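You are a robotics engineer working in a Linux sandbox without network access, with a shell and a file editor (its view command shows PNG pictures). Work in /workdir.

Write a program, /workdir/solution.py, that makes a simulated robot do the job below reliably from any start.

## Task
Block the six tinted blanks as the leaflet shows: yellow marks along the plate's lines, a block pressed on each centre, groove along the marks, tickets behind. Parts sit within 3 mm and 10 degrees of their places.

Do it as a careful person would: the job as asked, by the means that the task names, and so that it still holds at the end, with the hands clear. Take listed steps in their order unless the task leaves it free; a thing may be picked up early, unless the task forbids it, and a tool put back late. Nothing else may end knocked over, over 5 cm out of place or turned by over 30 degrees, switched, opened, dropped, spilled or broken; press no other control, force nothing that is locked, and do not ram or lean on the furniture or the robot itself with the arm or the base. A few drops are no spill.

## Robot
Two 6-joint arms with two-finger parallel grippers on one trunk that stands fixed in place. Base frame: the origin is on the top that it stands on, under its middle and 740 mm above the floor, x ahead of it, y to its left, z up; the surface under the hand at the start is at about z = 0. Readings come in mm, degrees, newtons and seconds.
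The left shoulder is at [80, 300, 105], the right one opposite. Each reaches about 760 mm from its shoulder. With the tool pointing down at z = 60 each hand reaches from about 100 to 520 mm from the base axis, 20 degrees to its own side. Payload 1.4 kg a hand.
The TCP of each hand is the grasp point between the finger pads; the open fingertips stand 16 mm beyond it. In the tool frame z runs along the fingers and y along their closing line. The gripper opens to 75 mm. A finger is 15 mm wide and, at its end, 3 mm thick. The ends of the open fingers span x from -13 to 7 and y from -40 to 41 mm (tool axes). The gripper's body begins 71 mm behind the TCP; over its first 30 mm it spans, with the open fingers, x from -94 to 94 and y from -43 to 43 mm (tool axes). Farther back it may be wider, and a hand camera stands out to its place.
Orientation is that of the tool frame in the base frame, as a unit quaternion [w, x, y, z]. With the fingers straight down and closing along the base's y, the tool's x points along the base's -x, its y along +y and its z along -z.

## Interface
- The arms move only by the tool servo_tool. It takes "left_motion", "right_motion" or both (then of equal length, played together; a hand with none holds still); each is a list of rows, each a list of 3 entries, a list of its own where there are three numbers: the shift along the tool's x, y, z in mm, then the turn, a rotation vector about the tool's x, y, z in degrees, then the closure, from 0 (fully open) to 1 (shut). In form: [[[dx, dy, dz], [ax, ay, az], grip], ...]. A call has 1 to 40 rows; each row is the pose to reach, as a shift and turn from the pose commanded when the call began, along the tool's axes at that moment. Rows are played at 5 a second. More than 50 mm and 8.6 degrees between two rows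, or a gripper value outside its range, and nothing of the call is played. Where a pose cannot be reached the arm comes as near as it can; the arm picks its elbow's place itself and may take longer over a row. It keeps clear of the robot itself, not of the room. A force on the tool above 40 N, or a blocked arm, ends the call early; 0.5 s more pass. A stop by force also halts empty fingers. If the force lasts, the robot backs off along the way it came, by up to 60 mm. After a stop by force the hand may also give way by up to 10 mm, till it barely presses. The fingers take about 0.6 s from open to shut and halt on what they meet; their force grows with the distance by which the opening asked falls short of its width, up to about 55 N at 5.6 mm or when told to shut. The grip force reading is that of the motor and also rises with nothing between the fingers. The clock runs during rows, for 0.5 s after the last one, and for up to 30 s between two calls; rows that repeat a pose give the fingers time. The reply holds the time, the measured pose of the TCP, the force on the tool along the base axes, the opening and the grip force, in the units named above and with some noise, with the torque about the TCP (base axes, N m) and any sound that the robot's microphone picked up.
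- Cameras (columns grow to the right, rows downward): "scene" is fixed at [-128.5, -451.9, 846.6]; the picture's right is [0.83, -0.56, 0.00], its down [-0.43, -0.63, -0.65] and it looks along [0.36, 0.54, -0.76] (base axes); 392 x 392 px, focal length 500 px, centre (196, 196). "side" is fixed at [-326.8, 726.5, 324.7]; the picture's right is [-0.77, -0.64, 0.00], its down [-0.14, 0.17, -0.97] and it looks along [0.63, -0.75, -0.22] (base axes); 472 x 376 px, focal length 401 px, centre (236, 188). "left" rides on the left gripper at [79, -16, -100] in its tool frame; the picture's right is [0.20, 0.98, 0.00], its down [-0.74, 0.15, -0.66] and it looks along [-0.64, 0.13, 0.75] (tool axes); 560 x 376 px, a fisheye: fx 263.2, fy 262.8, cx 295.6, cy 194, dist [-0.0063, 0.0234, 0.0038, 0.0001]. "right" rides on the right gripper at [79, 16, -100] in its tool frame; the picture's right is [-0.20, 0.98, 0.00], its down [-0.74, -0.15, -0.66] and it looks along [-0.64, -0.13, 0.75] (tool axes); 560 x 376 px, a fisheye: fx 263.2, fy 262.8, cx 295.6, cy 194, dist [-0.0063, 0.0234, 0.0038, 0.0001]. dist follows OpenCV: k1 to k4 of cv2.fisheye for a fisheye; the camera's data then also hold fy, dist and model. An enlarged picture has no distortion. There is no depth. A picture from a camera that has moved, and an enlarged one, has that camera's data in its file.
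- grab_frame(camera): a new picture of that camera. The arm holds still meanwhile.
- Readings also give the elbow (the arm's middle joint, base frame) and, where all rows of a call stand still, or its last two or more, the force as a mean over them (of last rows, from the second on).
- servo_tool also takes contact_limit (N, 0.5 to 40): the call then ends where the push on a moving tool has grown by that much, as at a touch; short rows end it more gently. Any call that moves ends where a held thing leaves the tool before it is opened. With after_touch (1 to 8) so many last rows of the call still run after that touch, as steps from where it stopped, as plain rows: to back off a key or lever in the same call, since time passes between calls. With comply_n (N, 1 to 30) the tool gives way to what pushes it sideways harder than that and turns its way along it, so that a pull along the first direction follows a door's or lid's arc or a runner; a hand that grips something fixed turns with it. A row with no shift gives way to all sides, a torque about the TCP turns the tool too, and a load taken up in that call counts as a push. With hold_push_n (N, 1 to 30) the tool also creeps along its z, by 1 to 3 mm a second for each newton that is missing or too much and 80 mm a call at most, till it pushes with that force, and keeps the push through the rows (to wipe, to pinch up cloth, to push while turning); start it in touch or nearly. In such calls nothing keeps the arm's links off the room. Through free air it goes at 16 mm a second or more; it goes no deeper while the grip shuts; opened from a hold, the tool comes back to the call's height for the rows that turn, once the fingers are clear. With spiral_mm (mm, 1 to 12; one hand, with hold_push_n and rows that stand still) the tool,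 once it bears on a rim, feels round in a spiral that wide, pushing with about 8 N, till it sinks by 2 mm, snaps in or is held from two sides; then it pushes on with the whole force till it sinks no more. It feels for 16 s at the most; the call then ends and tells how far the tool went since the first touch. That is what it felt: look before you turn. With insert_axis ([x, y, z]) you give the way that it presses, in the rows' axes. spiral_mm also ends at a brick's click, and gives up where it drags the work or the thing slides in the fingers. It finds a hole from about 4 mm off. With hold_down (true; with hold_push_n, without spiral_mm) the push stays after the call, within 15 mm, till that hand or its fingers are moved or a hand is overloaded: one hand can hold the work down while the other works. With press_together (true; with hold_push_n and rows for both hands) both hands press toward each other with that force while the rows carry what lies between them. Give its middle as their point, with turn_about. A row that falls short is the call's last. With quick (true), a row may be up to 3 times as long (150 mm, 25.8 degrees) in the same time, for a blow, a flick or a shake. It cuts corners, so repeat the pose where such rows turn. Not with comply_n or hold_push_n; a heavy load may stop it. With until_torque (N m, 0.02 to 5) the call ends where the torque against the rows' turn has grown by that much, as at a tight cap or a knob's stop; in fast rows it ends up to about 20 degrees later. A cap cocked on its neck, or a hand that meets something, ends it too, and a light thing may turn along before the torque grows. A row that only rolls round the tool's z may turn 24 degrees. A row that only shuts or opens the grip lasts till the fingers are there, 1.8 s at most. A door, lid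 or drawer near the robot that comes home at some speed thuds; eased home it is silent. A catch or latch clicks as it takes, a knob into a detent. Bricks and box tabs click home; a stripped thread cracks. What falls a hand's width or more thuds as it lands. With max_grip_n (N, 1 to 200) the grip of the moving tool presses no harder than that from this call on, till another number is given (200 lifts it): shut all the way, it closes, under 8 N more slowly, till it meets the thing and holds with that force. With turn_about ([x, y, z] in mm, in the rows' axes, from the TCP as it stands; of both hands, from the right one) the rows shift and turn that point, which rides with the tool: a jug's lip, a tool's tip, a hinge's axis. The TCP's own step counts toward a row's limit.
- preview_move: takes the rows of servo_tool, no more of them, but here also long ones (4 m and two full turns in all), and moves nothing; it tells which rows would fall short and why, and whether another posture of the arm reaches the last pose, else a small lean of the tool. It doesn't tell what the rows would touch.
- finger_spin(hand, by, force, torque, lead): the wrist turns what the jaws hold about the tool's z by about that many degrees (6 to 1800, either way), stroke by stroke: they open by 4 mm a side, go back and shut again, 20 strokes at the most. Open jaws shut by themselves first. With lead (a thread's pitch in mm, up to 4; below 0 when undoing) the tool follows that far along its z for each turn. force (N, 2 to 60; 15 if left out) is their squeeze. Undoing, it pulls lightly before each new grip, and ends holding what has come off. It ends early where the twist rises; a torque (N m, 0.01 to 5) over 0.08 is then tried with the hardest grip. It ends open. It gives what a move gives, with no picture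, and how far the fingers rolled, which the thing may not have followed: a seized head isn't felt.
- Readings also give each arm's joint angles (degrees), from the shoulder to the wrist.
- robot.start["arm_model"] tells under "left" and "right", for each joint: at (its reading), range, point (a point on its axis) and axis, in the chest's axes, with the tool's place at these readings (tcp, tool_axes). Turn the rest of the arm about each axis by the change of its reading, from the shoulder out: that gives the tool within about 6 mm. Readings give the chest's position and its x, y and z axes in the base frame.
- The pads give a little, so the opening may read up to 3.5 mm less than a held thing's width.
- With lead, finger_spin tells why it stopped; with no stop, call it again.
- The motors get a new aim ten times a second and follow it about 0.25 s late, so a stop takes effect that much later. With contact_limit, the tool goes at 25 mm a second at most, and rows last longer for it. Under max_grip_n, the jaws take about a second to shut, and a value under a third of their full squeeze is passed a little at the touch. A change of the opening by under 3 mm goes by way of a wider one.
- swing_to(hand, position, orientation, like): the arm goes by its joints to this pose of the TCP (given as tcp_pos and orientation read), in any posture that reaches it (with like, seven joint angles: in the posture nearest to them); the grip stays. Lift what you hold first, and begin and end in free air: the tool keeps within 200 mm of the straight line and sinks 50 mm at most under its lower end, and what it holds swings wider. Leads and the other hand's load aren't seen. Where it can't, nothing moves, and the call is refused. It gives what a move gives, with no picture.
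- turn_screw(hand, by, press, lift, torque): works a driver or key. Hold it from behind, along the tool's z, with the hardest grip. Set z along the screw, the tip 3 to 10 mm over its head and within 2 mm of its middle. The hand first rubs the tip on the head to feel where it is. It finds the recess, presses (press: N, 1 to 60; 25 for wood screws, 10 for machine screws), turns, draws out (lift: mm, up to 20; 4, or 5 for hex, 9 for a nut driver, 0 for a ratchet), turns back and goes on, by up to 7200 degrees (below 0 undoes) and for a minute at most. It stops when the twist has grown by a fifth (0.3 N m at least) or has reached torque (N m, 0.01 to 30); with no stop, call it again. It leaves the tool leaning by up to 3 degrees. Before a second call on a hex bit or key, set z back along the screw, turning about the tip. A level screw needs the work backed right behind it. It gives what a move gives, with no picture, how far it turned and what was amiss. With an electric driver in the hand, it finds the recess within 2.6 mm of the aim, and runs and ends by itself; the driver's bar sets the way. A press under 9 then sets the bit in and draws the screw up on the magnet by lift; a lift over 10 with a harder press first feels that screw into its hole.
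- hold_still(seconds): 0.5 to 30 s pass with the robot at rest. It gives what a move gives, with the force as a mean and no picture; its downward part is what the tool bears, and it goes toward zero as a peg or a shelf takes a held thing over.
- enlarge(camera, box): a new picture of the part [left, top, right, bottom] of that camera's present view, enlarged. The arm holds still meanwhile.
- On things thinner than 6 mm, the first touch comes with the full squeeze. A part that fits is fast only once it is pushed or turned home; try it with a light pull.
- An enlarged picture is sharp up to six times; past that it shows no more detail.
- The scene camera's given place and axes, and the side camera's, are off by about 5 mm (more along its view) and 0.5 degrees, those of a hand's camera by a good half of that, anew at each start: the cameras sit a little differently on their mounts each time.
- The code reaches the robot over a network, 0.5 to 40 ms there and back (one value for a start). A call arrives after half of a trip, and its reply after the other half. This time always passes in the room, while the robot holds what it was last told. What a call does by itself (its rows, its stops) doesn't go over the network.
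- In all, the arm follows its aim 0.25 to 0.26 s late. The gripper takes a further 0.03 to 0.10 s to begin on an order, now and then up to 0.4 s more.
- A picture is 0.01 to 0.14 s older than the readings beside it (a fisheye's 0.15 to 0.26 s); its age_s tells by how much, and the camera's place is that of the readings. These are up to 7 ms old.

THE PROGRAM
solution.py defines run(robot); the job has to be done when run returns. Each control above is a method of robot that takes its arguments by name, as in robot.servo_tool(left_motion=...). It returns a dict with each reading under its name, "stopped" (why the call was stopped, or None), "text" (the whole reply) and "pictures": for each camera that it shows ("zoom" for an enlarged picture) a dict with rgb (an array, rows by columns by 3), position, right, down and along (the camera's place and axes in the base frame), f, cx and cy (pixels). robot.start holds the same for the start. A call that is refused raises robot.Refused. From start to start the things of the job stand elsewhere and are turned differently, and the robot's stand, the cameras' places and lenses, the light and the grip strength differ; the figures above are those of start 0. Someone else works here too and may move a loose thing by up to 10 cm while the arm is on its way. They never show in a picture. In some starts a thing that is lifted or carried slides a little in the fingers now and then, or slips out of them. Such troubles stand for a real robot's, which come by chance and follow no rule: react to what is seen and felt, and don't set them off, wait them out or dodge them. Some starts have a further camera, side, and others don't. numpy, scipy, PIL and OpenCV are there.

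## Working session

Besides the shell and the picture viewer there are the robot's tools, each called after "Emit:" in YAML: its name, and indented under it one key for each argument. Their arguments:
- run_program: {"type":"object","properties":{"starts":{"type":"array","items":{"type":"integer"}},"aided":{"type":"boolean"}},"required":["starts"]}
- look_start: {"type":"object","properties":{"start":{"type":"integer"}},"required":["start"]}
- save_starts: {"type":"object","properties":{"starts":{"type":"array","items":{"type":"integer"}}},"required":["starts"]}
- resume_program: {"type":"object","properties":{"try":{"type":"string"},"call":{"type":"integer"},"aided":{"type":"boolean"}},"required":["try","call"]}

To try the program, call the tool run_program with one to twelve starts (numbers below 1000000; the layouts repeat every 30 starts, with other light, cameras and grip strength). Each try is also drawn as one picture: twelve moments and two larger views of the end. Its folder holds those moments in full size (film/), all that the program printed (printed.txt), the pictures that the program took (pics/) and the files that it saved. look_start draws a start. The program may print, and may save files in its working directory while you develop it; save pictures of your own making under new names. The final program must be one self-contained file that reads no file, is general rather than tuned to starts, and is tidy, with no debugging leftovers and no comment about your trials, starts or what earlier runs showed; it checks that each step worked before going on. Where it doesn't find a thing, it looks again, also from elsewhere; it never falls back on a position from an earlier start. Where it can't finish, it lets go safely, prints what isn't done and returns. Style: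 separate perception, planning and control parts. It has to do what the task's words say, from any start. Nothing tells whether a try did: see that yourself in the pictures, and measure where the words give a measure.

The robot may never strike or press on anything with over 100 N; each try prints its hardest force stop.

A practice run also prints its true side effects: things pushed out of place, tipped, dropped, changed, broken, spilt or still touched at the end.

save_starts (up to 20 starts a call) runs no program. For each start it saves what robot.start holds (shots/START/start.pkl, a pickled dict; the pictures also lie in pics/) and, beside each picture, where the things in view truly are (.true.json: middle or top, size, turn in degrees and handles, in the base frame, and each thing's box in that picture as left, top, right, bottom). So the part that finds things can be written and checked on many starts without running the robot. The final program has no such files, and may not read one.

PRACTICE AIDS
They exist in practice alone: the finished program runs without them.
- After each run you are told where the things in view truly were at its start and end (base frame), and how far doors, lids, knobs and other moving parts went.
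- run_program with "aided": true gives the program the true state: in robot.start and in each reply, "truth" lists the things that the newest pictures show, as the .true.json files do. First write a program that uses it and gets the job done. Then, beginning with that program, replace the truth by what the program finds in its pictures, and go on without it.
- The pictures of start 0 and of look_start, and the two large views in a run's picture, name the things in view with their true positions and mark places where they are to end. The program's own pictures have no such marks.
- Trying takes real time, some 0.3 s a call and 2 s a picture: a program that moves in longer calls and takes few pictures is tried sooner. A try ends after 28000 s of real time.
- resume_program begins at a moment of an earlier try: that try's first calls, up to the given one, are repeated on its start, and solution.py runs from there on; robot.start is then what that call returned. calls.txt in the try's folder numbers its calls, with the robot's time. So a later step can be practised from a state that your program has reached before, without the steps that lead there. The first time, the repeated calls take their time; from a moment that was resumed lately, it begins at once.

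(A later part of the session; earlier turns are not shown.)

```bash
cd /workdir && cat src/10_geometry.py src/20_edges.py src/22_models.py
```

```text
"""Block six tinted lens blanks on the blocking plate, as the leaflet shows.

The arms' readings are off by millimetres and degrees, so every grasp and every placing is
steered by the hand camera: edge models of the plate, the boards, the parts and the fingers are
traced in each picture. Lengths are in mm, angles in degrees, poses are 4 x 4 matrices.
"""
import itertools
from contextlib import suppress
from dataclasses import dataclass, field
from functools import lru_cache

import cv2
import numpy as np
from scipy import ndimage
from scipy.optimize import linear_sum_assignment
from scipy.spatial import ConvexHull
from scipy.spatial.transform import Rotation


class Setback(Exception):
    """A step did not work, perhaps because a part was not where it was thought to be."""

    def __init__(self, reason, part=None):
        super().__init__(reason)
        self.part = part


# ======================================================================================
# Geometry
# ======================================================================================

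X, Y, Z = np.eye(3)


def shift(x=0.0, y=0.0, z=0.0):
    pose = np.eye(4)
    pose[:3, 3] = x, y, z
    return pose


def twist(vector):
    """The pose with the shift vector[:3] and the rotation vector vector[3:]."""
    pose = shift(*vector[:3])
    pose[:3, :3] = cv2.Rodrigues(np.radians(np.asarray(vector[3:6], float)))[0]
    return pose


def untwist(pose):
    return np.r_[pose[:3, 3], Rotation.from_matrix(pose[:3, :3]).as_rotvec(degrees=True)]


def turn(axis, degrees):
    return twist(np.r_[0, 0, 0, axis * degrees])


def flat(x, y, yaw, z=0.0):
    return shift(x, y, z) @ turn(Z, yaw)


def inverse(pose):
    return np.linalg.inv(pose)


def carry(pose, points):
    return np.asarray(points, float) @ pose[:3, :3].T + pose[:3, 3]


def unit(vectors):
    vectors = np.asarray(vectors, float)
    return vectors / np.maximum(np.linalg.norm(vectors, axis=-1, keepdims=True), 1e-9)


def wrap(degrees, period=360.0):
    return (degrees + period / 2) % period - period / 2


def yaw_of(pose):
    return np.degrees(np.arctan2(pose[1, 0], pose[0, 0]))


def distance(a, b):
    """How far apart two poses are, seen from above."""
    return float(np.linalg.norm(a[:2, 3] - b[:2, 3]))


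@dataclass
class Solid:
    """A convex body, kept as its bounding planes and as points along its edges."""

    planes: np.ndarray
    wire: np.ndarray

    @classmethod
    def hull(cls, corners):
        corners = np.array(corners, float)
        planes = np.unique(ConvexHull(corners).equations.round(4), axis=0)
        touching = (np.abs(corners @ planes[:, :3].T + planes[:, 3]) < 0.05).astype(int)
        pairs = corners[np.argwhere(np.triu(touching @ touching.T >= 2, 1))]
        wire = [np.linspace(a, b, 2 + int(np.linalg.norm(b - a) / 6)) for a, b in pairs]
        return cls(planes, np.unique(np.concatenate(wire), axis=0))

    @classmethod
    def box(cls, xs, ys, zs):
        return cls.hull(list(itertools.product(xs, ys, zs)))

    @classmethod
    def drum(cls, x, y, radii, zs, sides=16):
        """An upright cylinder; radii is one number or the two half axes of an oval."""
        angles = np.arange(sides) * 2 * np.pi / sides
        ring = np.c_[np.cos(angles), np.sin(angles)] * radii + [x, y]
        return cls.hull([(*point, z) for point in ring for z in zs])

    def at(self, pose):
        return Solid(self.planes @ inverse(pose), carry(pose, self.wire))

    def clearance(self, points):
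        """A lower bound of each point's distance from the body; negative inside."""
        return (points @ self.planes[:, :3].T + self.planes[:, 3]).max(axis=-1)

    def gap(self, other):
        return min(self.clearance(other.wire).min(), other.clearance(self.wire).min())

    def hides(self, eye, points, margin):
        """Whether the body, grown by the margin, lies between the eye and each point."""
        start = self.planes[:, :3] @ eye + self.planes[:, 3] - margin
        slope = (points - eye) @ self.planes[:, :3].T
        slope = np.where(np.abs(slope) < 1e-9, 1e-9, slope)
        crossing = -start / slope
        enters = np.where(slope < 0, crossing, 0.0).max(axis=-1)
        leaves = np.where(slope > 0, crossing, 1.0).min(axis=-1)
        return enters < np.minimum(leaves, 1.0)


class Kinematics:
    """Forward and inverse kinematics of one arm, for many postures at a time."""

    JOINTS = [0, 1, 3, 4, 5, 6]
    SHOULDER, ELBOW, WRIST, ROLL = 1, 2, [3, 4, 5], 5

    def __init__(self, start, side):
        model = start["arm_model"][side]
        chest = np.eye(4)
        chest[:3, :3] = np.array(start["chest axes"]).T
        chest[:3, 3] = start["chest position"]
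        self.rest = np.array(model["at"])[self.JOINTS]
        self.limits = np.array(model["range"], float)[self.JOINTS]
        self.limits[self.ELBOW, 0] += 6.0        # the arm is not steady when nearly straight
        self.points = carry(chest, model["point"])[self.JOINTS]
        self.axes = unit(np.array(model["axis"])[self.JOINTS] @ chest[:3, :3].T)
        tool = shift(*model["tcp"])
        tool[:3, :3] = Rotation.from_matrix(np.array(model["tool_axes"]).T).as_matrix()
        self.tool = chest @ tool
        self.base = self.points[0]

    def _links(self, joints):
        """The motion of each link away from the rest posture."""
        angles = np.radians(joints - self.rest)
        motion, links = np.eye(4), []
        for k, (point, axis) in enumerate(zip(self.points, self.axes)):
            cross = np.cross(np.eye(3), axis)
            angle = angles[..., k, None, None]
            spin = np.eye(3) + np.sin(angle) * cross + (1 - np.cos(angle)) * (cross @ cross)
            step = np.zeros(spin.shape[:-2] + (4, 4))
            step[..., :3, :3], step[..., :3, 3], step[..., 3, 3] = spin, point - spin @ point, 1
            motion = motion @ step
            links.append(motion)
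        return links

    def forward(self, joints):
        return self._links(np.asarray(joints, float))[-1] @ self.tool

    def _rates(self, links, points):
        """For each joint, the velocity of a point of the hand and the hand's spin, per radian."""
        rates = []
        for link, point, axis in zip(links, self.points, self.axes):
            direction = link[..., :3, :3] @ axis
            pivot = link[..., :3, :3] @ point + link[..., :3, 3]
            rates.append(np.concatenate([np.cross(direction, points - pivot), direction], axis=-1))
        return np.stack(rates, axis=-2)

    def rates(self, joints, point):
        return self._rates(self._links(joints), point)

    def azimuth(self, point):
        offset = np.asarray(point)[..., :2] - self.base[:2]
        return np.degrees(np.arctan2(offset[..., 1], offset[..., 0]))

    def _seed(self, poses):
        heading = self.azimuth(poses[:, :3, 3] - 150 * poses[:, :3, 2])
        facing = np.degrees(np.arctan2(-poses[:, 0, 1], poses[:, 1, 1]))
        joints = np.tile(self.rest, (len(poses), 1))
        joints[:, 0] = heading * np.sign(self.axes[0, 2])
        joints[:, self.ROLL] = wrap(facing - heading) * np.sign(self.axes[self.ROLL, 2])
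        return joints

    def solve(self, poses, offsets=0.0, seed=None):
        """Joint readings for a stack of poses, and how far each stays from the joints' ends.

        That margin is negative for a pose out of reach.
        """
        poses = np.reshape(poses, (-1, 4, 4))
        joints = self._seed(poses) if seed is None else np.tile(seed, (len(poses), 1))
        lever = 200.0
        for _ in range(25):
            links = self._links(joints)
            tool = links[-1] @ self.tool
            spin = Rotation.from_matrix(poses[:, :3, :3] @ tool[:, :3, :3].transpose(0, 2, 1))
            error = np.c_[poses[:, :3, 3] - tool[:, :3, 3], lever * spin.as_rotvec()]
            miss = np.linalg.norm(error, axis=1)
            if miss.max() < 0.01:
                break
            rates = self._rates(links, tool[:, :3, 3]) * np.repeat([1, lever], 3)
            normal = rates @ rates.transpose(0, 2, 1) + 4.0 * np.eye(6)
            step = np.degrees(np.linalg.solve(normal, rates @ error[..., None])[..., 0])
            joints = joints + step * np.minimum(1, 25 / (np.abs(step).max(axis=1) + 1e-9))[:, None]
            joints[:, self.ELBOW] = np.clip(joints[:, self.ELBOW], *self.limits[self.ELBOW])
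        joints = joints - offsets
        joints[:, self.ROLL] = wrap(joints[:, self.ROLL])
        room = np.minimum(joints - self.limits[:, 0], self.limits[:, 1] - joints)
        room[:, self.ELBOW] /= 4
        return joints, np.where(miss < 0.3, room.min(axis=1), -miss)


# ======================================================================================
# Models: the edges that a camera can trace on each thing, and the room that it fills
# ======================================================================================

LIGHT, YELLOW, RED, BLUE = range(4)      # picture channels
HIGHER, LOWER, EITHER = 1, -1, 0         # the channel inside an edge, against outside


class Edges:
    """Sample points along edges, as a table with one row for each point.

    tangent runs along the edge and inward points to the thing's side of it. With a width, the
    edge is a stripe. With faces, the normals on its two sides, it counts only as a silhouette.
    With clear, it counts only where so many mm behind it hold nothing of the thing itself.
    """

    COLUMNS = ("point", "tangent", "inward", "faces", "channel", "sign", "width", "clear")

    def __init__(self, **columns):
        self.__dict__.update(columns)

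    @classmethod
    def sample(cls, points, tangent, inward, sign, channel=LIGHT, width=0.0, faces=(0, 0), clear=0.0):
        count = len(points)
        rows = lambda value: np.broadcast_to(value, (count, 3)).astype(float)
        return cls(point=rows(points), tangent=unit(rows(tangent)), inward=unit(rows(inward)),
                   faces=np.stack([rows(face) for face in faces], axis=1),
                   channel=np.full(count, channel), sign=np.full(count, sign),
                   width=np.full(count, float(width)), clear=np.full(count, float(clear)))

    @classmethod
    def line(cls, a, b, spacing, inward, sign, **looks):
        a, b = np.array(a, float), np.array(b, float)
        count = max(1, round(np.linalg.norm(b - a) / spacing))
        share = (np.arange(count)[:, None] + 0.5) / count
        return cls.sample(a + share * (b - a), b - a, inward, sign, **looks)

    @classmethod
    def stripe(cls, a, b, spacing, width, sign=LOWER, **looks):
        across = np.cross(np.subtract(b, a), Z)
        return cls.line(a, b, spacing, across, sign, width=width, **looks)

    @classmethod
    def rectangle(cls, xs, ys, z, spacing, sign, **looks):
        corners = [np.array([xs[i], ys[j], z], float) for i, j in ((0, 0), (1, 0), (1, 1), (0, 1))]
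        return cls.join(cls.line(a, b, spacing, np.cross(Z, b - a), sign, **looks)
                        for a, b in zip(corners, corners[1:] + corners[:1]))

    @classmethod
    def rim(cls, centre, radii, count, sign, end=None, **looks):
        """A level circle or oval. With end (Z or -Z) it is that end of a drum, in silhouette."""
        angles = (np.arange(count) + 0.5) * 2 * np.pi / count
        radii = np.r_[np.broadcast_to(radii, 2), 0]
        spokes = np.c_[np.cos(angles), np.sin(angles), np.zeros(count)]
        tangent = np.cross(Z, spokes) * radii
        outward = unit(np.cross(tangent, Z))
        if end is None:
            return cls.sample(spokes * radii + centre, tangent, -outward, sign, **looks)
        return cls.sample(spokes * radii + centre, tangent, -outward - end, sign,
                          faces=(outward, end), clear=25, **looks)

    @classmethod
    def join(cls, tables):
        tables = list(tables)
        return cls(**{name: np.concatenate([getattr(table, name) for table in tables])
                      for name in cls.COLUMNS})

    def __len__(self):
        return len(self.point)

    def __getitem__(self, rows):
        return Edges(**{name: getattr(self, name)[rows] for name in self.COLUMNS})

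    def at(self, pose):
        spin = pose[:3, :3].T
        return Edges(point=carry(pose, self.point), tangent=self.tangent @ spin,
                     inward=self.inward @ spin, faces=self.faces @ spin,
                     channel=self.channel, sign=self.sign, width=self.width, clear=self.clear)

    def facing(self, eye):
        """Which rows can show from there, by the faces on their two sides."""
        toward = np.einsum("nkj,nj->nk", self.faces, eye - self.point)
        return toward.prod(axis=1) <= 0


@dataclass
class Model:
    edges: Edges
    solids: list
    slab: list = field(default_factory=list)      # more of its body, which hides nothing
    enough: float = 0.5                           # the share of its edges that has to show

    @property
    def middle(self):
        return self.slab[0].wire.mean(axis=0)


COLUMNS = {"grey": 80.0, "brown": 0.0, "green": -80.0}     # the plate's y for each tint
ROWS = {"red": -40.0, "blue": 40.0}                        # the plate's x for each block colour
PLATE_OUTLINE = (-85.0, 114.8), (-125.0, 125.0)
PLATE_TOP, PLATE_SEAT_TOP, PIN_TOP, SLOT_TOP = 10.0, 22.0, 28.0, 23.0
SEAT_RADIUS, PIN_OFFSET, SLOT_X = 18.55, 21.3, 100.0
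BOARD_OUTLINE, LINER = ((-124.5, 144.8), (-31.7, 99.7)), ((-120.0, 10.0), (55.9, 98.2))
BOARD_TOP, LINER_TOP, BOARD_SEAT_TOP, HOLDER_TOP = 7.6, 9.4, 20.0, 21.0
BOARD_SEATS, BOARD_HOLDERS, HOLDER_Y = (-85.0, 0.0, 85.0), (31.3, 101.5, 136.5), 65.0
BLANK_RADIUS, BLANK_RIM, BLANK_TOP = 27.6, 5.0, 8.0
MARK_TOP, MARK_WIDTH, DOT_RADIUS, DOT_X = 8.35, 1.5, 2.2, 20.1
FLANGE, PAD, FLANGE_TOP = (12.5, 9.47), 0.6, 2.85
HUB_RADIUS, BLOCK_TOP, GROOVE_HALF, GROOVE_FLOOR = 7.47, 13.85, 1.42, 11.25
TICKET_HALF, TICKET_HEIGHT, TICKET_THICKNESS = 30.0, 50.0, 1.1
TICKET_TINT = [(x, 0, z) for x in range(-24, 25, 4) for z in (20, 24, 48)] + [
    (x, 0, z) for x in (-28.2, 28.2) for z in range(28, 47, 3)]          # points on its tinted card
TICKET_LABEL = [(x, 0, z) for x in range(-22, 23, 4) for z in (30, 43)]  # and on its pale label
BLANK_TINT = [(x, y, BLANK_TOP - 1) for x in range(-18, 19, 4) for y in (-17, -13, 13, 17)]
FINGER_END = 16.0
DOWN = np.diag([-1.0, 1.0, -1.0, 1.0])                     # fingers down, closing along y


def mirrored(model):
    flip = np.diag([1.0, -1.0, 1.0, 1.0])
    return Model(model.edges.at(flip), [solid.at(flip) for solid in model.solids],
                 [solid.at(flip) for solid in model.slab])


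def plate_model():
    """The plate about the middle of its six seats, x away from the robot."""
    edges = [Edges.rectangle(*PLATE_OUTLINE, PLATE_TOP, 5, HIGHER)]
    solids = []
    for x, y in itertools.product(ROWS.values(), COLUMNS.values()):
        edges.append(Edges.rim((x, y, PLATE_SEAT_TOP), SEAT_RADIUS, 16, EITHER))
        solids.append(Solid.drum(x, y, SEAT_RADIUS, (PLATE_TOP, PLATE_SEAT_TOP)))
        for dx, dy in itertools.product((-PIN_OFFSET, PIN_OFFSET), repeat=2):
            solids.append(Solid.drum(x + dx, y + dy, 2.5, (PLATE_TOP, PIN_TOP), sides=4))
    for x in ROWS.values():
        edges.append(Edges.stripe((x, -122, PLATE_TOP), (x, 122, PLATE_TOP), 3, 0.8))
    letters = [((22, 43.8), (33, 43.8)), ((19.7, 34), (19.7, 41)),
               ((-60, 44.66), (-50, 44.66)), ((-48, 38), (-48, 42))]
    for (a, b), y in itertools.product(letters, (0, -80)):
        edges.append(Edges.stripe((*a, PLATE_TOP), (*b, PLATE_TOP), 2, 2.5).at(shift(y=y)))
    for y in COLUMNS.values():
        edges.append(Edges.stripe((SLOT_X, y - 29, SLOT_TOP), (SLOT_X, y + 29, SLOT_TOP), 4, 2.3))
        solids.append(Solid.box((SLOT_X - 5, SLOT_X + 5), (y - 35, y + 35), (PLATE_TOP, SLOT_TOP)))
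    leaflet = Solid.hull([(x, y, z) for x, z in ((190, 0), (340, 265), (400, 0), (400, 265))
                          for y in (-350, 350)])
    return Model(Edges.join(edges), solids + [leaflet], [Solid.box(*PLATE_OUTLINE, (0, PLATE_TOP))])


def board_model(holders):
    """The left board about its middle seat, y away from the plate."""
    edges = [Edges.rectangle(*BOARD_OUTLINE, BOARD_TOP, 5, EITHER),
             Edges.rectangle(*LINER, LINER_TOP, 4, HIGHER, channel=YELLOW)]
    edges += [Edges.rim((x, 0, BOARD_SEAT_TOP), SEAT_RADIUS, 16, EITHER) for x in BOARD_SEATS]
    solids = [Solid.drum(x, 0, SEAT_RADIUS, (BOARD_TOP, BOARD_SEAT_TOP)) for x in BOARD_SEATS]
    solids += [Solid.box((x - 5, x + 5), (HOLDER_Y - 35, HOLDER_Y + 35), (BOARD_TOP, HOLDER_TOP))
               for x in holders]
    slabs = [Solid.box(*BOARD_OUTLINE, (0, BOARD_TOP)), Solid.box(*LINER, (0, LINER_TOP))]
    return Model(Edges.join(edges), solids, slabs)


def blank_model():
    """A blank about the middle of its underside, x along the yellow marks."""
    def dome(x):
        return x, 0, MARK_TOP - (BLANK_TOP - BLANK_RIM) * (x / BLANK_RADIUS) ** 2

    edges = [Edges.rim((0, 0, 0), BLANK_RADIUS, 60, LOWER, end=-Z),
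             Edges.rim((0, 0, BLANK_RIM), BLANK_RADIUS, 60, LOWER, end=Z)]
    edges += [Edges.stripe(dome(side * 4), dome(side * 16), 1.0, MARK_WIDTH, HIGHER, channel=YELLOW)
              for side in (-1, 1)]
    edges += [Edges.rim(dome(x), DOT_RADIUS, 6, HIGHER, channel=YELLOW) for x in (-DOT_X, 0, DOT_X)]
    return Model(Edges.join(edges), [Solid.drum(0, 0, BLANK_RADIUS, (0, BLANK_RIM))],
                 [Solid.drum(0, 0, 12, (0, BLANK_TOP), sides=8)])


def block_model(channel):
    """A block about the middle of its pad, x along the groove."""
    edges = [Edges.rim((0, 0, PAD), FLANGE, 40, HIGHER, end=-Z, channel=channel),
             Edges.rim((0, 0, FLANGE_TOP), FLANGE, 40, HIGHER, end=Z, channel=channel)]
    top = Edges.rim((0, 0, BLOCK_TOP), HUB_RADIUS, 40, HIGHER, end=Z, channel=channel)
    edges.append(top[np.abs(top.point[:, 1]) > GROOVE_HALF + 0.3])
    for angle in range(0, 360, 10):
        side = Edges.line((HUB_RADIUS, 0, FLANGE_TOP + 4), (HUB_RADIUS, 0, GROOVE_FLOOR), 1.2, -X, HIGHER,
                          channel=channel, faces=(turn(Z, -5)[:3, 0], turn(Z, 5)[:3, 0]), clear=25)
        edges.append(side.at(turn(Z, angle)))
    solids = [Solid.drum(0, 0, FLANGE, (PAD, FLANGE_TOP)),
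              Solid.drum(0, 0, HUB_RADIUS, (FLANGE_TOP, GROOVE_FLOOR))]
    arc = np.radians(np.linspace(-78, 78, 7))
    for s in (1, -1):
        edges += [Edges.line((-6, s * GROOVE_HALF, z), (6, s * GROOVE_HALF, z), 1.2, s * Y, HIGHER,
                             channel=channel, faces=faces)
                  for z, faces in ((GROOVE_FLOOR, (-Z, -s * Y)), (BLOCK_TOP, (Z, -s * Y)))]
        solids.append(Solid.hull([(HUB_RADIUS * np.sin(a), s * HUB_RADIUS * np.cos(a), z)
                                  for a in arc for z in (GROOVE_FLOOR - 2, BLOCK_TOP)]))
    return Model(Edges.join(edges), solids)


def ticket_model():
    """A ticket about the middle of its lower edge, x along that edge."""
    half = np.array([TICKET_HALF, TICKET_THICKNESS / 2, TICKET_HEIGHT / 2])
    edges = []
    for run, one, other in ((X, Y, Z), (Y, Z, X), (Z, X, Y)):
        for a, b in itertools.product((one, -one), (other, -other)):
            middle = (a + b + Z) * half
            edges.append(Edges.line(middle - run * half, middle + run * half, 2.0,
                                    -(a + b) * half, EITHER, faces=(a, b)))
    label = Edges.rectangle((-26.65, 26.65), (27.6, 46.0), 0, 2.5, HIGHER).at(turn(X, 90))
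    label.faces[:] = (0, 1, -0.18), (0, -1, -0.18)         # it does not show from near edge-on
    edges += [label.at(shift(y=side * half[1])) for side in (1, -1)]
    return Model(Edges.join(edges), [Solid.box(*zip((Z - 1) * half, (Z + 1) * half))], enough=0.6)


@lru_cache(maxsize=None)
def hand_solids(opening):
    """The fingers at this opening and the gripper's body, in the tool frame."""
    levels = [(FINGER_END, -5, 3), (-12, -29, 7.5), (-71, -85, 31)]      # z, back's x, thickness
    fingers = [Solid.hull([(x, side * (opening / 2 + y), z) for z, back, thick in levels[k:k + 2]
                           for x, y in ((7, 0), (7, thick), (back, 0), (back, 3))])
               for k in (0, 1) for side in (1, -1)]
    return fingers + [Solid.box((-94, 10), (-94, 94), (-101, -71))]


def finger_edges(opening, side):
    """The outline of the open fingers as their camera sees it; side is 1 for the left hand."""
    edges = []
    for s in (1, -1):
        def outline(a, b, share, inward):
            a, b = (np.array([x, s * (opening / 2 + y), z]) for x, y, z in (a, b))
            edges.append(Edges.line(a + share[0] * (b - a), a + share[1] * (b - a), 2, inward, LOWER))

        outline((7.1, 2.35, 16), (7.1, 7.48, -12.35), (0.12, 0.9), -s * Y)
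        outline((7.1, 7.48, -12.35), (7.1, 22.47, -48), (0.08, 0.8), -s * Y)
        outline((-2.18, -0.55, 16), (-37.77, 1.34, -22), (0.1, 0.9), X + s * Y)
    return Edges.join(edges)


FIXTURES = {"plate": plate_model(), "left board": board_model(BOARD_HOLDERS),
            "right board": mirrored(board_model(()))}
ROBOT_FOOT = Solid.drum(0, 0, 50, (0, 150))
CAMERA_BRACKET = Solid.box((10, 94), (-43, 43), (-125, -71))
BLANK, TICKET = blank_model(), ticket_model()
BLOCKS = {"red": block_model(RED), "blue": block_model(BLUE)}
```

```bash
cd /workdir && cat src/30_trace.py src/32_scene.py
```

```text
# ======================================================================================
# Perception
# ======================================================================================

class Picture:
    """A picture with its lens. Points are given in the camera's own frame."""

    def __init__(self, data, white=None):
        self.rgb = np.asarray(data["rgb"], np.float32)
        self.height, self.width = self.rgb.shape[:2]
        self.focal = np.array([data["f"], data.get("fy", data["f"])], float)
        self.centre = np.array([data["cx"], data["cy"]], float) - 0.5
        self.fisheye = np.array(data["dist"]) if data.get("model") == "fisheye" else None
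        self.pose = shift(*data["position"])
        axes = np.array([data["right"], data["down"], data["along"]], float).T
        self.pose[:3, :3] = Rotation.from_matrix(axes).as_matrix()
        self.white = self._white() if white is None else white
        self.balanced = self.rgb / self.white
        red, green, blue = np.moveaxis(self.balanced, -1, 0)
        self.channels = [(red + green + blue) / 3, np.minimum(red, green) - blue,
                         red - 1.3 * np.maximum(green, blue), blue - 1.3 * red]

    def _white(self):
        """The colour that the pale surfaces have in this picture."""
        pixels = self.rgb[::4, ::4].reshape(-1, 3) + 1
        darkest = pixels.min(axis=1)
        pale = pixels[darkest >= np.percentile(darkest, 75)]
        return np.median(pale, axis=0).astype(np.float32)

    def project(self, points):
        if self.fisheye is None:
            plane = points[..., :2] / np.maximum(points[..., 2:], 1e-3)
        else:
            off_axis = np.maximum(np.linalg.norm(points[..., :2], axis=-1), 1e-9)
            angle = np.arctan2(off_axis, points[..., 2])
            bent = angle * np.polyval([*self.fisheye[::-1], 1], angle ** 2)
            plane = points[..., :2] * (bent / off_axis)[..., None]
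        return plane * self.focal + self.centre

    def shows(self, points, border=4):
        pixels = self.project(points)
        inside = (pixels > border) & (pixels < [self.width - 1 - border, self.height - 1 - border])
        return inside.all(axis=-1) & (points[..., 2] > 0.5 * np.linalg.norm(points, axis=-1))

    @staticmethod
    def read(image, pixels):
        pixels = pixels.astype(np.float32)
        return cv2.remap(image, pixels[..., 0], pixels[..., 1], cv2.INTER_LINEAR,
                         borderMode=cv2.BORDER_REPLICATE)


@dataclass
class Fit:
    state: np.ndarray
    covariance: np.ndarray
    found: np.ndarray        # for each edge point, whether the picture shows it there

    @property
    def share(self):
        return float(self.found.mean()) if len(self.found) else 0.0


class Tracer:
    """Fits a state so that the edges which it predicts lie on the edges of a picture.

    place(state) gives the edges in the camera's frame. The state has a Gaussian prior.
    """

    STEP = 0.5               # pixels between the samples across an edge
    FAINT, CLEAR = 0.025, 0.09

    def __init__(self, picture, place, mean, covariance):
        self.picture, self.place = picture, place
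        self.mean, self.covariance = np.asarray(mean, float), covariance
        self.root = np.linalg.cholesky(covariance + 1e-9 * np.eye(len(mean)))
        self.noise = max(0.5, picture.focal[0] / 700)
        self.random = np.random.default_rng(0)

    def fit(self):
        guess = np.zeros(len(self.mean))
        for scale in (1.0, 0.4):
            guess, spread = self._search(guess, scale)
            if spread < 8:
                break
        return self.polish(self.mean + self.root @ guess)

    def polish(self, state):
        guess = np.linalg.solve(self.root, state - self.mean)
        for reach in (5, 3.5, 2.5):
            guess, information, found = self._refine(guess, reach * self.noise)
        covariance = self.root @ np.linalg.inv(information) @ self.root.T
        return Fit(self.mean + self.root @ guess, covariance, found)

    def _linearise(self, guess):
        """The edges in the picture, and how fast each moves across itself with the state."""
        project, state = self.picture.project, self.mean + self.root @ guess
        edges = self.place(state)
        pixels = project(edges.point)
        along = unit(project(edges.point + 0.1 * edges.tangent) - pixels)
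        across = along @ [[0, 1], [-1, 0]]
        scale = 10 * ((project(edges.point - 0.1 * edges.inward) - pixels) * across).sum(axis=1)
        across *= np.where(scale < 0, -1, 1)[:, None]
        rates = [((project(self.place(state + 0.01 * column).point) - pixels) * across).sum(axis=1)
                 for column in self.root.T]
        return edges, pixels, along, across, np.abs(scale), 100 * np.array(rates).T

    def _responses(self, edges, pixels, along, across, scale, reach):
        """How much the picture looks like each edge, at offsets of up to reach across it."""
        count, spare = int(reach / self.STEP) + 2, 28
        offsets = np.arange(-count - spare, count + spare + 1) * self.STEP
        profiles = np.zeros((len(edges), len(offsets)), np.float32)
        for channel in np.unique(edges.channel):
            rows = edges.channel == channel
            line = pixels[rows, None] + across[rows, None] * offsets[:, None]
            for aside in (-2, -1, 0, 1, 2):
                profiles[rows] += self.picture.read(self.picture.channels[channel],
                                                    line + aside * along[rows, None]) / 5
        fall = -7 * ndimage.gaussian_filter1d(profiles, 1.8, axis=1, order=1)
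        fall *= np.where(edges.sign == LOWER, -1, 1)[:, None]
        fall[edges.sign == EITHER] = np.abs(fall[edges.sign == EITHER])
        half = np.where(edges.width > 0, np.clip(np.round(edges.width * scale), 3, 20), 0)
        columns = np.arange(spare, spare + 2 * count + 1)
        outer = np.take_along_axis(fall, columns + half.astype(int)[:, None], axis=1)
        inner = -np.take_along_axis(fall, columns - half.astype(int)[:, None], axis=1)
        stripe = 0.6 * np.minimum(outer, inner) + 0.2 * (outer + inner)
        return np.where(edges.width[:, None] > 0, stripe, outer), offsets[columns]

    def _search(self, guess, scale):
        """A cross-entropy search of the prior, from blurred to sharp, for the best match."""
        *seen, rates = self._linearise(guess)
        rates = rates * scale
        spread = np.linalg.norm(rates, axis=1)
        typical = float(np.median(spread))
        if typical < self.noise:
            return guess, typical
        response, offsets = self._responses(*seen, min(90, 3.5 * np.percentile(spread, 80) + 3))
        peaks = (response >= ndimage.maximum_filter1d(response, 5, axis=1)) * np.clip(
            (response - self.FAINT) / (self.CLEAR - self.FAINT), 0, 1).astype(np.float32)
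        basis = np.linalg.svd(rates, full_matrices=False)[2][:12].T
        some = np.linspace(0, len(rates) - 1, min(len(rates), 300)).astype(int)
        moves, peaks = (rates[some] @ basis / self.STEP).astype(np.float32), peaks[some]
        blurred = {}

        def merit(samples, blur):
            level = max(0, int(round(2 * np.log2(max(blur / self.noise, 1)))))
            if level not in blurred:
                sigma = self.noise * 2 ** (level / 2) / self.STEP
                near = np.minimum(ndimage.gaussian_filter1d(peaks, sigma, axis=1) * 2.5 * sigma, 1)
                blurred[level] = np.pad(near - near.mean(axis=1, keepdims=True), ((0, 0), (1, 1)))
            table = blurred[level]
            columns = (samples.astype(np.float32) @ moves.T + (table.shape[1] / 2)).astype(int)
            match = table[np.arange(len(table)), np.clip(columns, 0, table.shape[1] - 1)].sum(axis=1)
            return match - 0.4 * ((guess + scale * samples @ basis.T) ** 2).sum(axis=1)

        results = [np.zeros(basis.shape[1])]
        for sharpness in (0.5, 0.3, 0.2) if typical > 3 * self.noise else (0.4,):
            centre, shape = results[0], 1.5 * np.eye(basis.shape[1])
            for _ in range(14):
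                samples = self.random.multivariate_normal(centre, shape, 1200, method="cholesky")
                blur = np.sqrt(np.median(((moves @ shape) * moves).sum(axis=1))) * self.STEP
                best = samples[np.argsort(merit(samples, sharpness * blur))[-50:]]
                centre, shape = best.mean(axis=0), 0.15 * shape + 0.9 * np.cov(best.T)
                if blur < self.noise:
                    break
            results.append(centre)
        results = np.array(results)
        return guess + scale * basis @ results[merit(results, 1.4 * self.noise).argmax()], typical

    def _refine(self, guess, reach):
        """One robust least-squares step onto the nearest edges."""
        *seen, rates = self._linearise(guess)
        response, offsets = self._responses(*seen, reach)
        rows = np.arange(len(response))
        best = 1 + (response * np.exp(-0.5 * (offsets / reach) ** 2))[:, 1:-1].argmax(axis=1)
        for _ in range(2):
            uphill = np.sign(response[rows, best + 1] - response[rows, best - 1]).astype(int)
            better = response[rows, best + uphill] > response[rows, best]
            best = np.clip(best + uphill * better, 1, len(offsets) - 2)
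        before, peak, after = (response[rows, best + k] for k in (-1, 0, 1))
        bend = np.minimum(before - 2 * peak + after, -1e-9)
        gap = offsets[best] + self.STEP * np.clip(0.5 * (before - after) / bend, -1, 1)
        trust = np.clip((peak - self.FAINT) / (self.CLEAR - self.FAINT), 0, 1)
        trust *= (peak >= before) & (peak >= after)
        step = np.zeros_like(guess)
        for _ in range(6):
            miss = (gap - rates @ step) / max(self.noise, reach / 4)
            weighted = rates.T * trust / (1 + miss ** 2) ** 2 / (2 * self.noise) ** 2
            information = weighted @ rates + np.eye(len(guess))
            step = np.linalg.solve(information, weighted @ gap - guess)
        found = (trust > 0.1) & (np.abs(gap - rates @ step) < 1.6 * self.noise)
        return guess + step, information, found


@dataclass(eq=False)
class Part:
    """A blank, block or ticket. Its pose is kept relative to the fixture or hand that has it."""

    kind: str
    colour: str
    model: Model
    support: str
    local: np.ndarray
    redness: float = 0.0

    def __str__(self):
        return f"{self.colour} {self.kind}"


class Scene:
    """What is known of the bench: the fixtures, the parts, and how far the joints read off.

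    The fixtures' (x, y, yaw) and both arms' joint offsets form one Gaussian estimate.
    """

    SLOTS = {"plate": slice(0, 3), "left board": slice(3, 6), "right board": slice(6, 9),
             "left": slice(9, 15), "right": slice(15, 21)}
    STOCK = {"blank": 6, "block": 6, "ticket": 3}

    def __init__(self):
        self.state = np.zeros(21)
        self.covariance = np.diag([1.0] * 9 + [2.0 ** 2] * 12)
        self.fixtures, self.parts, self.arms = [], [], {}

    def all_of(self, kind):
        return [part for part in self.parts if part.kind == kind]

    def missing(self):
        return [kind for kind, count in self.STOCK.items() if len(self.all_of(kind)) < count]

    def add_part(self, part):
        """Adds a part and names its tint: by rank, once all of its kind are known."""
        self.parts.append(part)
        if part.kind != "block":
            tints = ["green", "grey", "brown"]
            part.colour = tints[np.searchsorted([-0.14, 0.11], part.redness)]
            ranked = sorted(self.all_of(part.kind), key=lambda other: other.redness)
            if len(ranked) == self.STOCK[part.kind]:
                for rank, other in enumerate(ranked):
                    other.colour = tints[3 * rank // len(ranked)]

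    def loosen(self, name, spread):
        slot = self.SLOTS[name]
        self.covariance[slot, slot] += np.diag(np.square(spread))

    def offsets(self, side):
        return self.state[self.SLOTS[side]]

    def frame(self, name, state=None):
        """The true pose of a fixture or of a hand."""
        values = (self.state if state is None else state)[self.SLOTS[name]]
        if name in self.arms:
            return self.arms[name].kinematics.forward(self.arms[name].joints + values)
        return flat(*values)

    def pose(self, part, state=None):
        return self.frame(part.support, state) @ part.local

    def put(self, part, pose, support=None):
        """Notes a part's pose; without a support it goes with the nearest fixture."""
        part.support = support or min(self.fixtures, key=lambda name: distance(self.frame(name), pose))
        part.local = inverse(self.frame(part.support)) @ pose

    def things(self, state=None):
        """Each fixture and part with its model and pose."""
        return ([(name, FIXTURES[name], self.frame(name, state)) for name in self.fixtures]
                + [(part, part.model, self.pose(part, state)) for part in self.parts])

    def solids(self, state=None):
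        """Every solid that can hide something, with its owner."""
        solids = [(owner, solid.at(pose)) for owner, model, pose in self.things(state)
                  for solid in model.solids]
        for side, arm in self.arms.items():
            pose = self.frame(side, state)
            solids += [(side, solid.at(pose)) for solid in hand_solids(round(arm.opening))]
        return solids

    def obstacles(self, but):
        """What a hand must keep clear of, but for the parts named."""
        feet = [ROBOT_FOOT.at(shift(*arm.kinematics.base[:2])) for arm in self.arms.values()]
        return [ROBOT_FOOT, *feet] + [solid.at(pose) for owner, model, pose in self.things()
                                      if owner not in but for solid in model.solids + model.slab]

    def floors(self, points):
        """The height of whatever would bear a part at each (x, y)."""
        heights = np.zeros(len(points))
        for solid in self.obstacles(but=[part for part in self.parts
                                         if part.kind != "blank" or part.support in self.arms]):
            top = solid.wire[:, 2].max()
            over = solid.clearance(np.c_[points, np.full(len(points), top - 1)]) < 0
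            heights[over] = np.maximum(heights[over], top)
        return heights

    def view(self, arm, picture, state=None):
        return View(picture, self.frame(arm.side, state) @ arm.mount, self.solids(state))

    def anchor(self, name, place, arm, picture):
        """Enters a fixture just spotted, if it can be traced there.

        Where it lies in the picture is surer than where it lies on the bench.
        """
        def pixels(state):
            pose = inverse(self.frame(arm.side, state) @ arm.mount) @ self.frame(name, state)
            return picture.project(carry(pose, corners)).ravel()

        before = self.state.copy(), self.covariance.copy(), self.fixtures
        slot, corners = self.SLOTS[name], [(x, y, PLATE_TOP) for x in (-60, 60) for y in (-60, 60)]
        self.fixtures = [other for other in self.fixtures if other != name] + [name]
        self.state[slot] = place
        self.covariance[slot, :] = self.covariance[:, slot] = 0
        self.loosen(name, (30, 30, 8))
        rates = np.array([pixels(self.state + 0.01 * step) - pixels(self.state)
                          for step in np.eye(len(self.state))]) / 0.01
        self.covariance = np.linalg.inv(np.linalg.inv(self.covariance) + rates @ rates.T / 5.0 ** 2)
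        if self.align(arm, picture, name):
            return True
        self.state, self.covariance, self.fixtures = before
        return False

    def align(self, arm, picture, wanted=None):
        """Corrects the estimate by a hand camera's picture, if the fixtures can be traced in it."""
        def place(state):
            to_camera = inverse(self.frame(arm.side, state) @ arm.mount)
            return Edges.join(edges.at(to_camera @ self.frame(name, state))
                              for name, edges in visible.items())

        state = self.state
        for again in (False, True):
            view = self.view(arm, picture, state)
            visible = {name: view.visible(FIXTURES[name], self.frame(name, state), name, margin=2)
                       for name in self.fixtures}
            owners = np.repeat(self.fixtures, [len(edges) for edges in visible.values()])
            if (owners == wanted).sum() < 60 if wanted else len(owners) < 30:
                return not wanted
            tracer = Tracer(picture, place, self.state, self.covariance)
            fit = tracer.polish(state) if again else tracer.fit()
            state = fit.state
        if fit.share < 0.5 or wanted and fit.found[owners == wanted].mean() < 0.5:
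            return False
        self.state, self.covariance = fit.state, (fit.covariance + fit.covariance.T) / 2
        return True


class View:
    """A picture with its camera's true pose, and the solids that may stand in its way."""

    def __init__(self, picture, pose, solids):
        self.picture, self.pose, self.solids = picture, pose, solids
        self.eye, self.to_camera = pose[:3, 3], inverse(pose)

    def pixels(self, points):
        return self.picture.project(carry(self.to_camera, points))

    def sees(self, points, owner=None, margin=1.0, only=None):
        """Which points show past all solids but their owner's; with only, past those owners'."""
        seen = self.picture.shows(carry(self.to_camera, points))
        for other, solid in self.solids:
            if other != owner and (only is None or other in only):
                seen[seen] = ~solid.hides(self.eye, points[seen], margin)
        return seen

    def visible(self, model, pose, owner, margin=1.0):
        """The model's edges that would show with the thing at that pose."""
        edges = model.edges.at(pose)
        seen = edges.facing(self.eye) & self.sees(edges.point, owner, margin)
        ends = edges.point + edges.clear[:, None] * unit(edges.point - self.eye)
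        for solid in model.solids:
            seen[seen] = ~solid.at(pose).hides(self.eye, ends[seen], -0.4)
        return model.edges[seen]

    def trace(self, model, pose, spread, part=None):
        """Fits a part near a pose. Gives the new pose, and the share of its edges that show.

        Edges of each colour are counted apart, and their shares' geometric mean is given.
        """
        state, covariance = np.zeros(6), np.diag(np.square(spread))
        for again in (False, True):
            edges = self.visible(model, pose @ twist(state), part)
            if len(edges) < 12:
                return pose, 0.0
            tracer = Tracer(self.picture, lambda s: edges.at(self.to_camera @ pose @ twist(s)),
                            np.zeros(6), covariance)
            fit = tracer.polish(state) if again else tracer.fit()
            state = fit.state
        groups = [fit.found[edges.channel == channel] for channel in np.unique(edges.channel)]
        shares = [found.mean() for found in groups if len(found) >= 6]
        return pose @ twist(state), np.prod(shares) ** (1 / len(shares))

    def colours(self, points, owner):
        """The colours at those of the points that show, darkest first."""
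        colours = self.picture.read(self.picture.balanced, self.pixels(points)[None])[0]
        colours = colours[self.sees(points, owner)]
        return colours[np.argsort(colours.sum(axis=1))]

    def from_above(self, grid, z):
        """The picture laid onto a grid of (x, y) at a height, and where that grid shows."""
        points = np.dstack([grid, np.full(grid.shape[:2], z)])
        coarse = points[::3, ::3]
        seen = self.sees(coarse.reshape(-1, 3), margin=3, only=("left", "right"))
        seen = seen.reshape(coarse.shape[:2]).repeat(3, 0).repeat(3, 1)[:len(grid), :grid.shape[1]]
        return self.picture.read(self.picture.balanced, self.pixels(points)), seen
```

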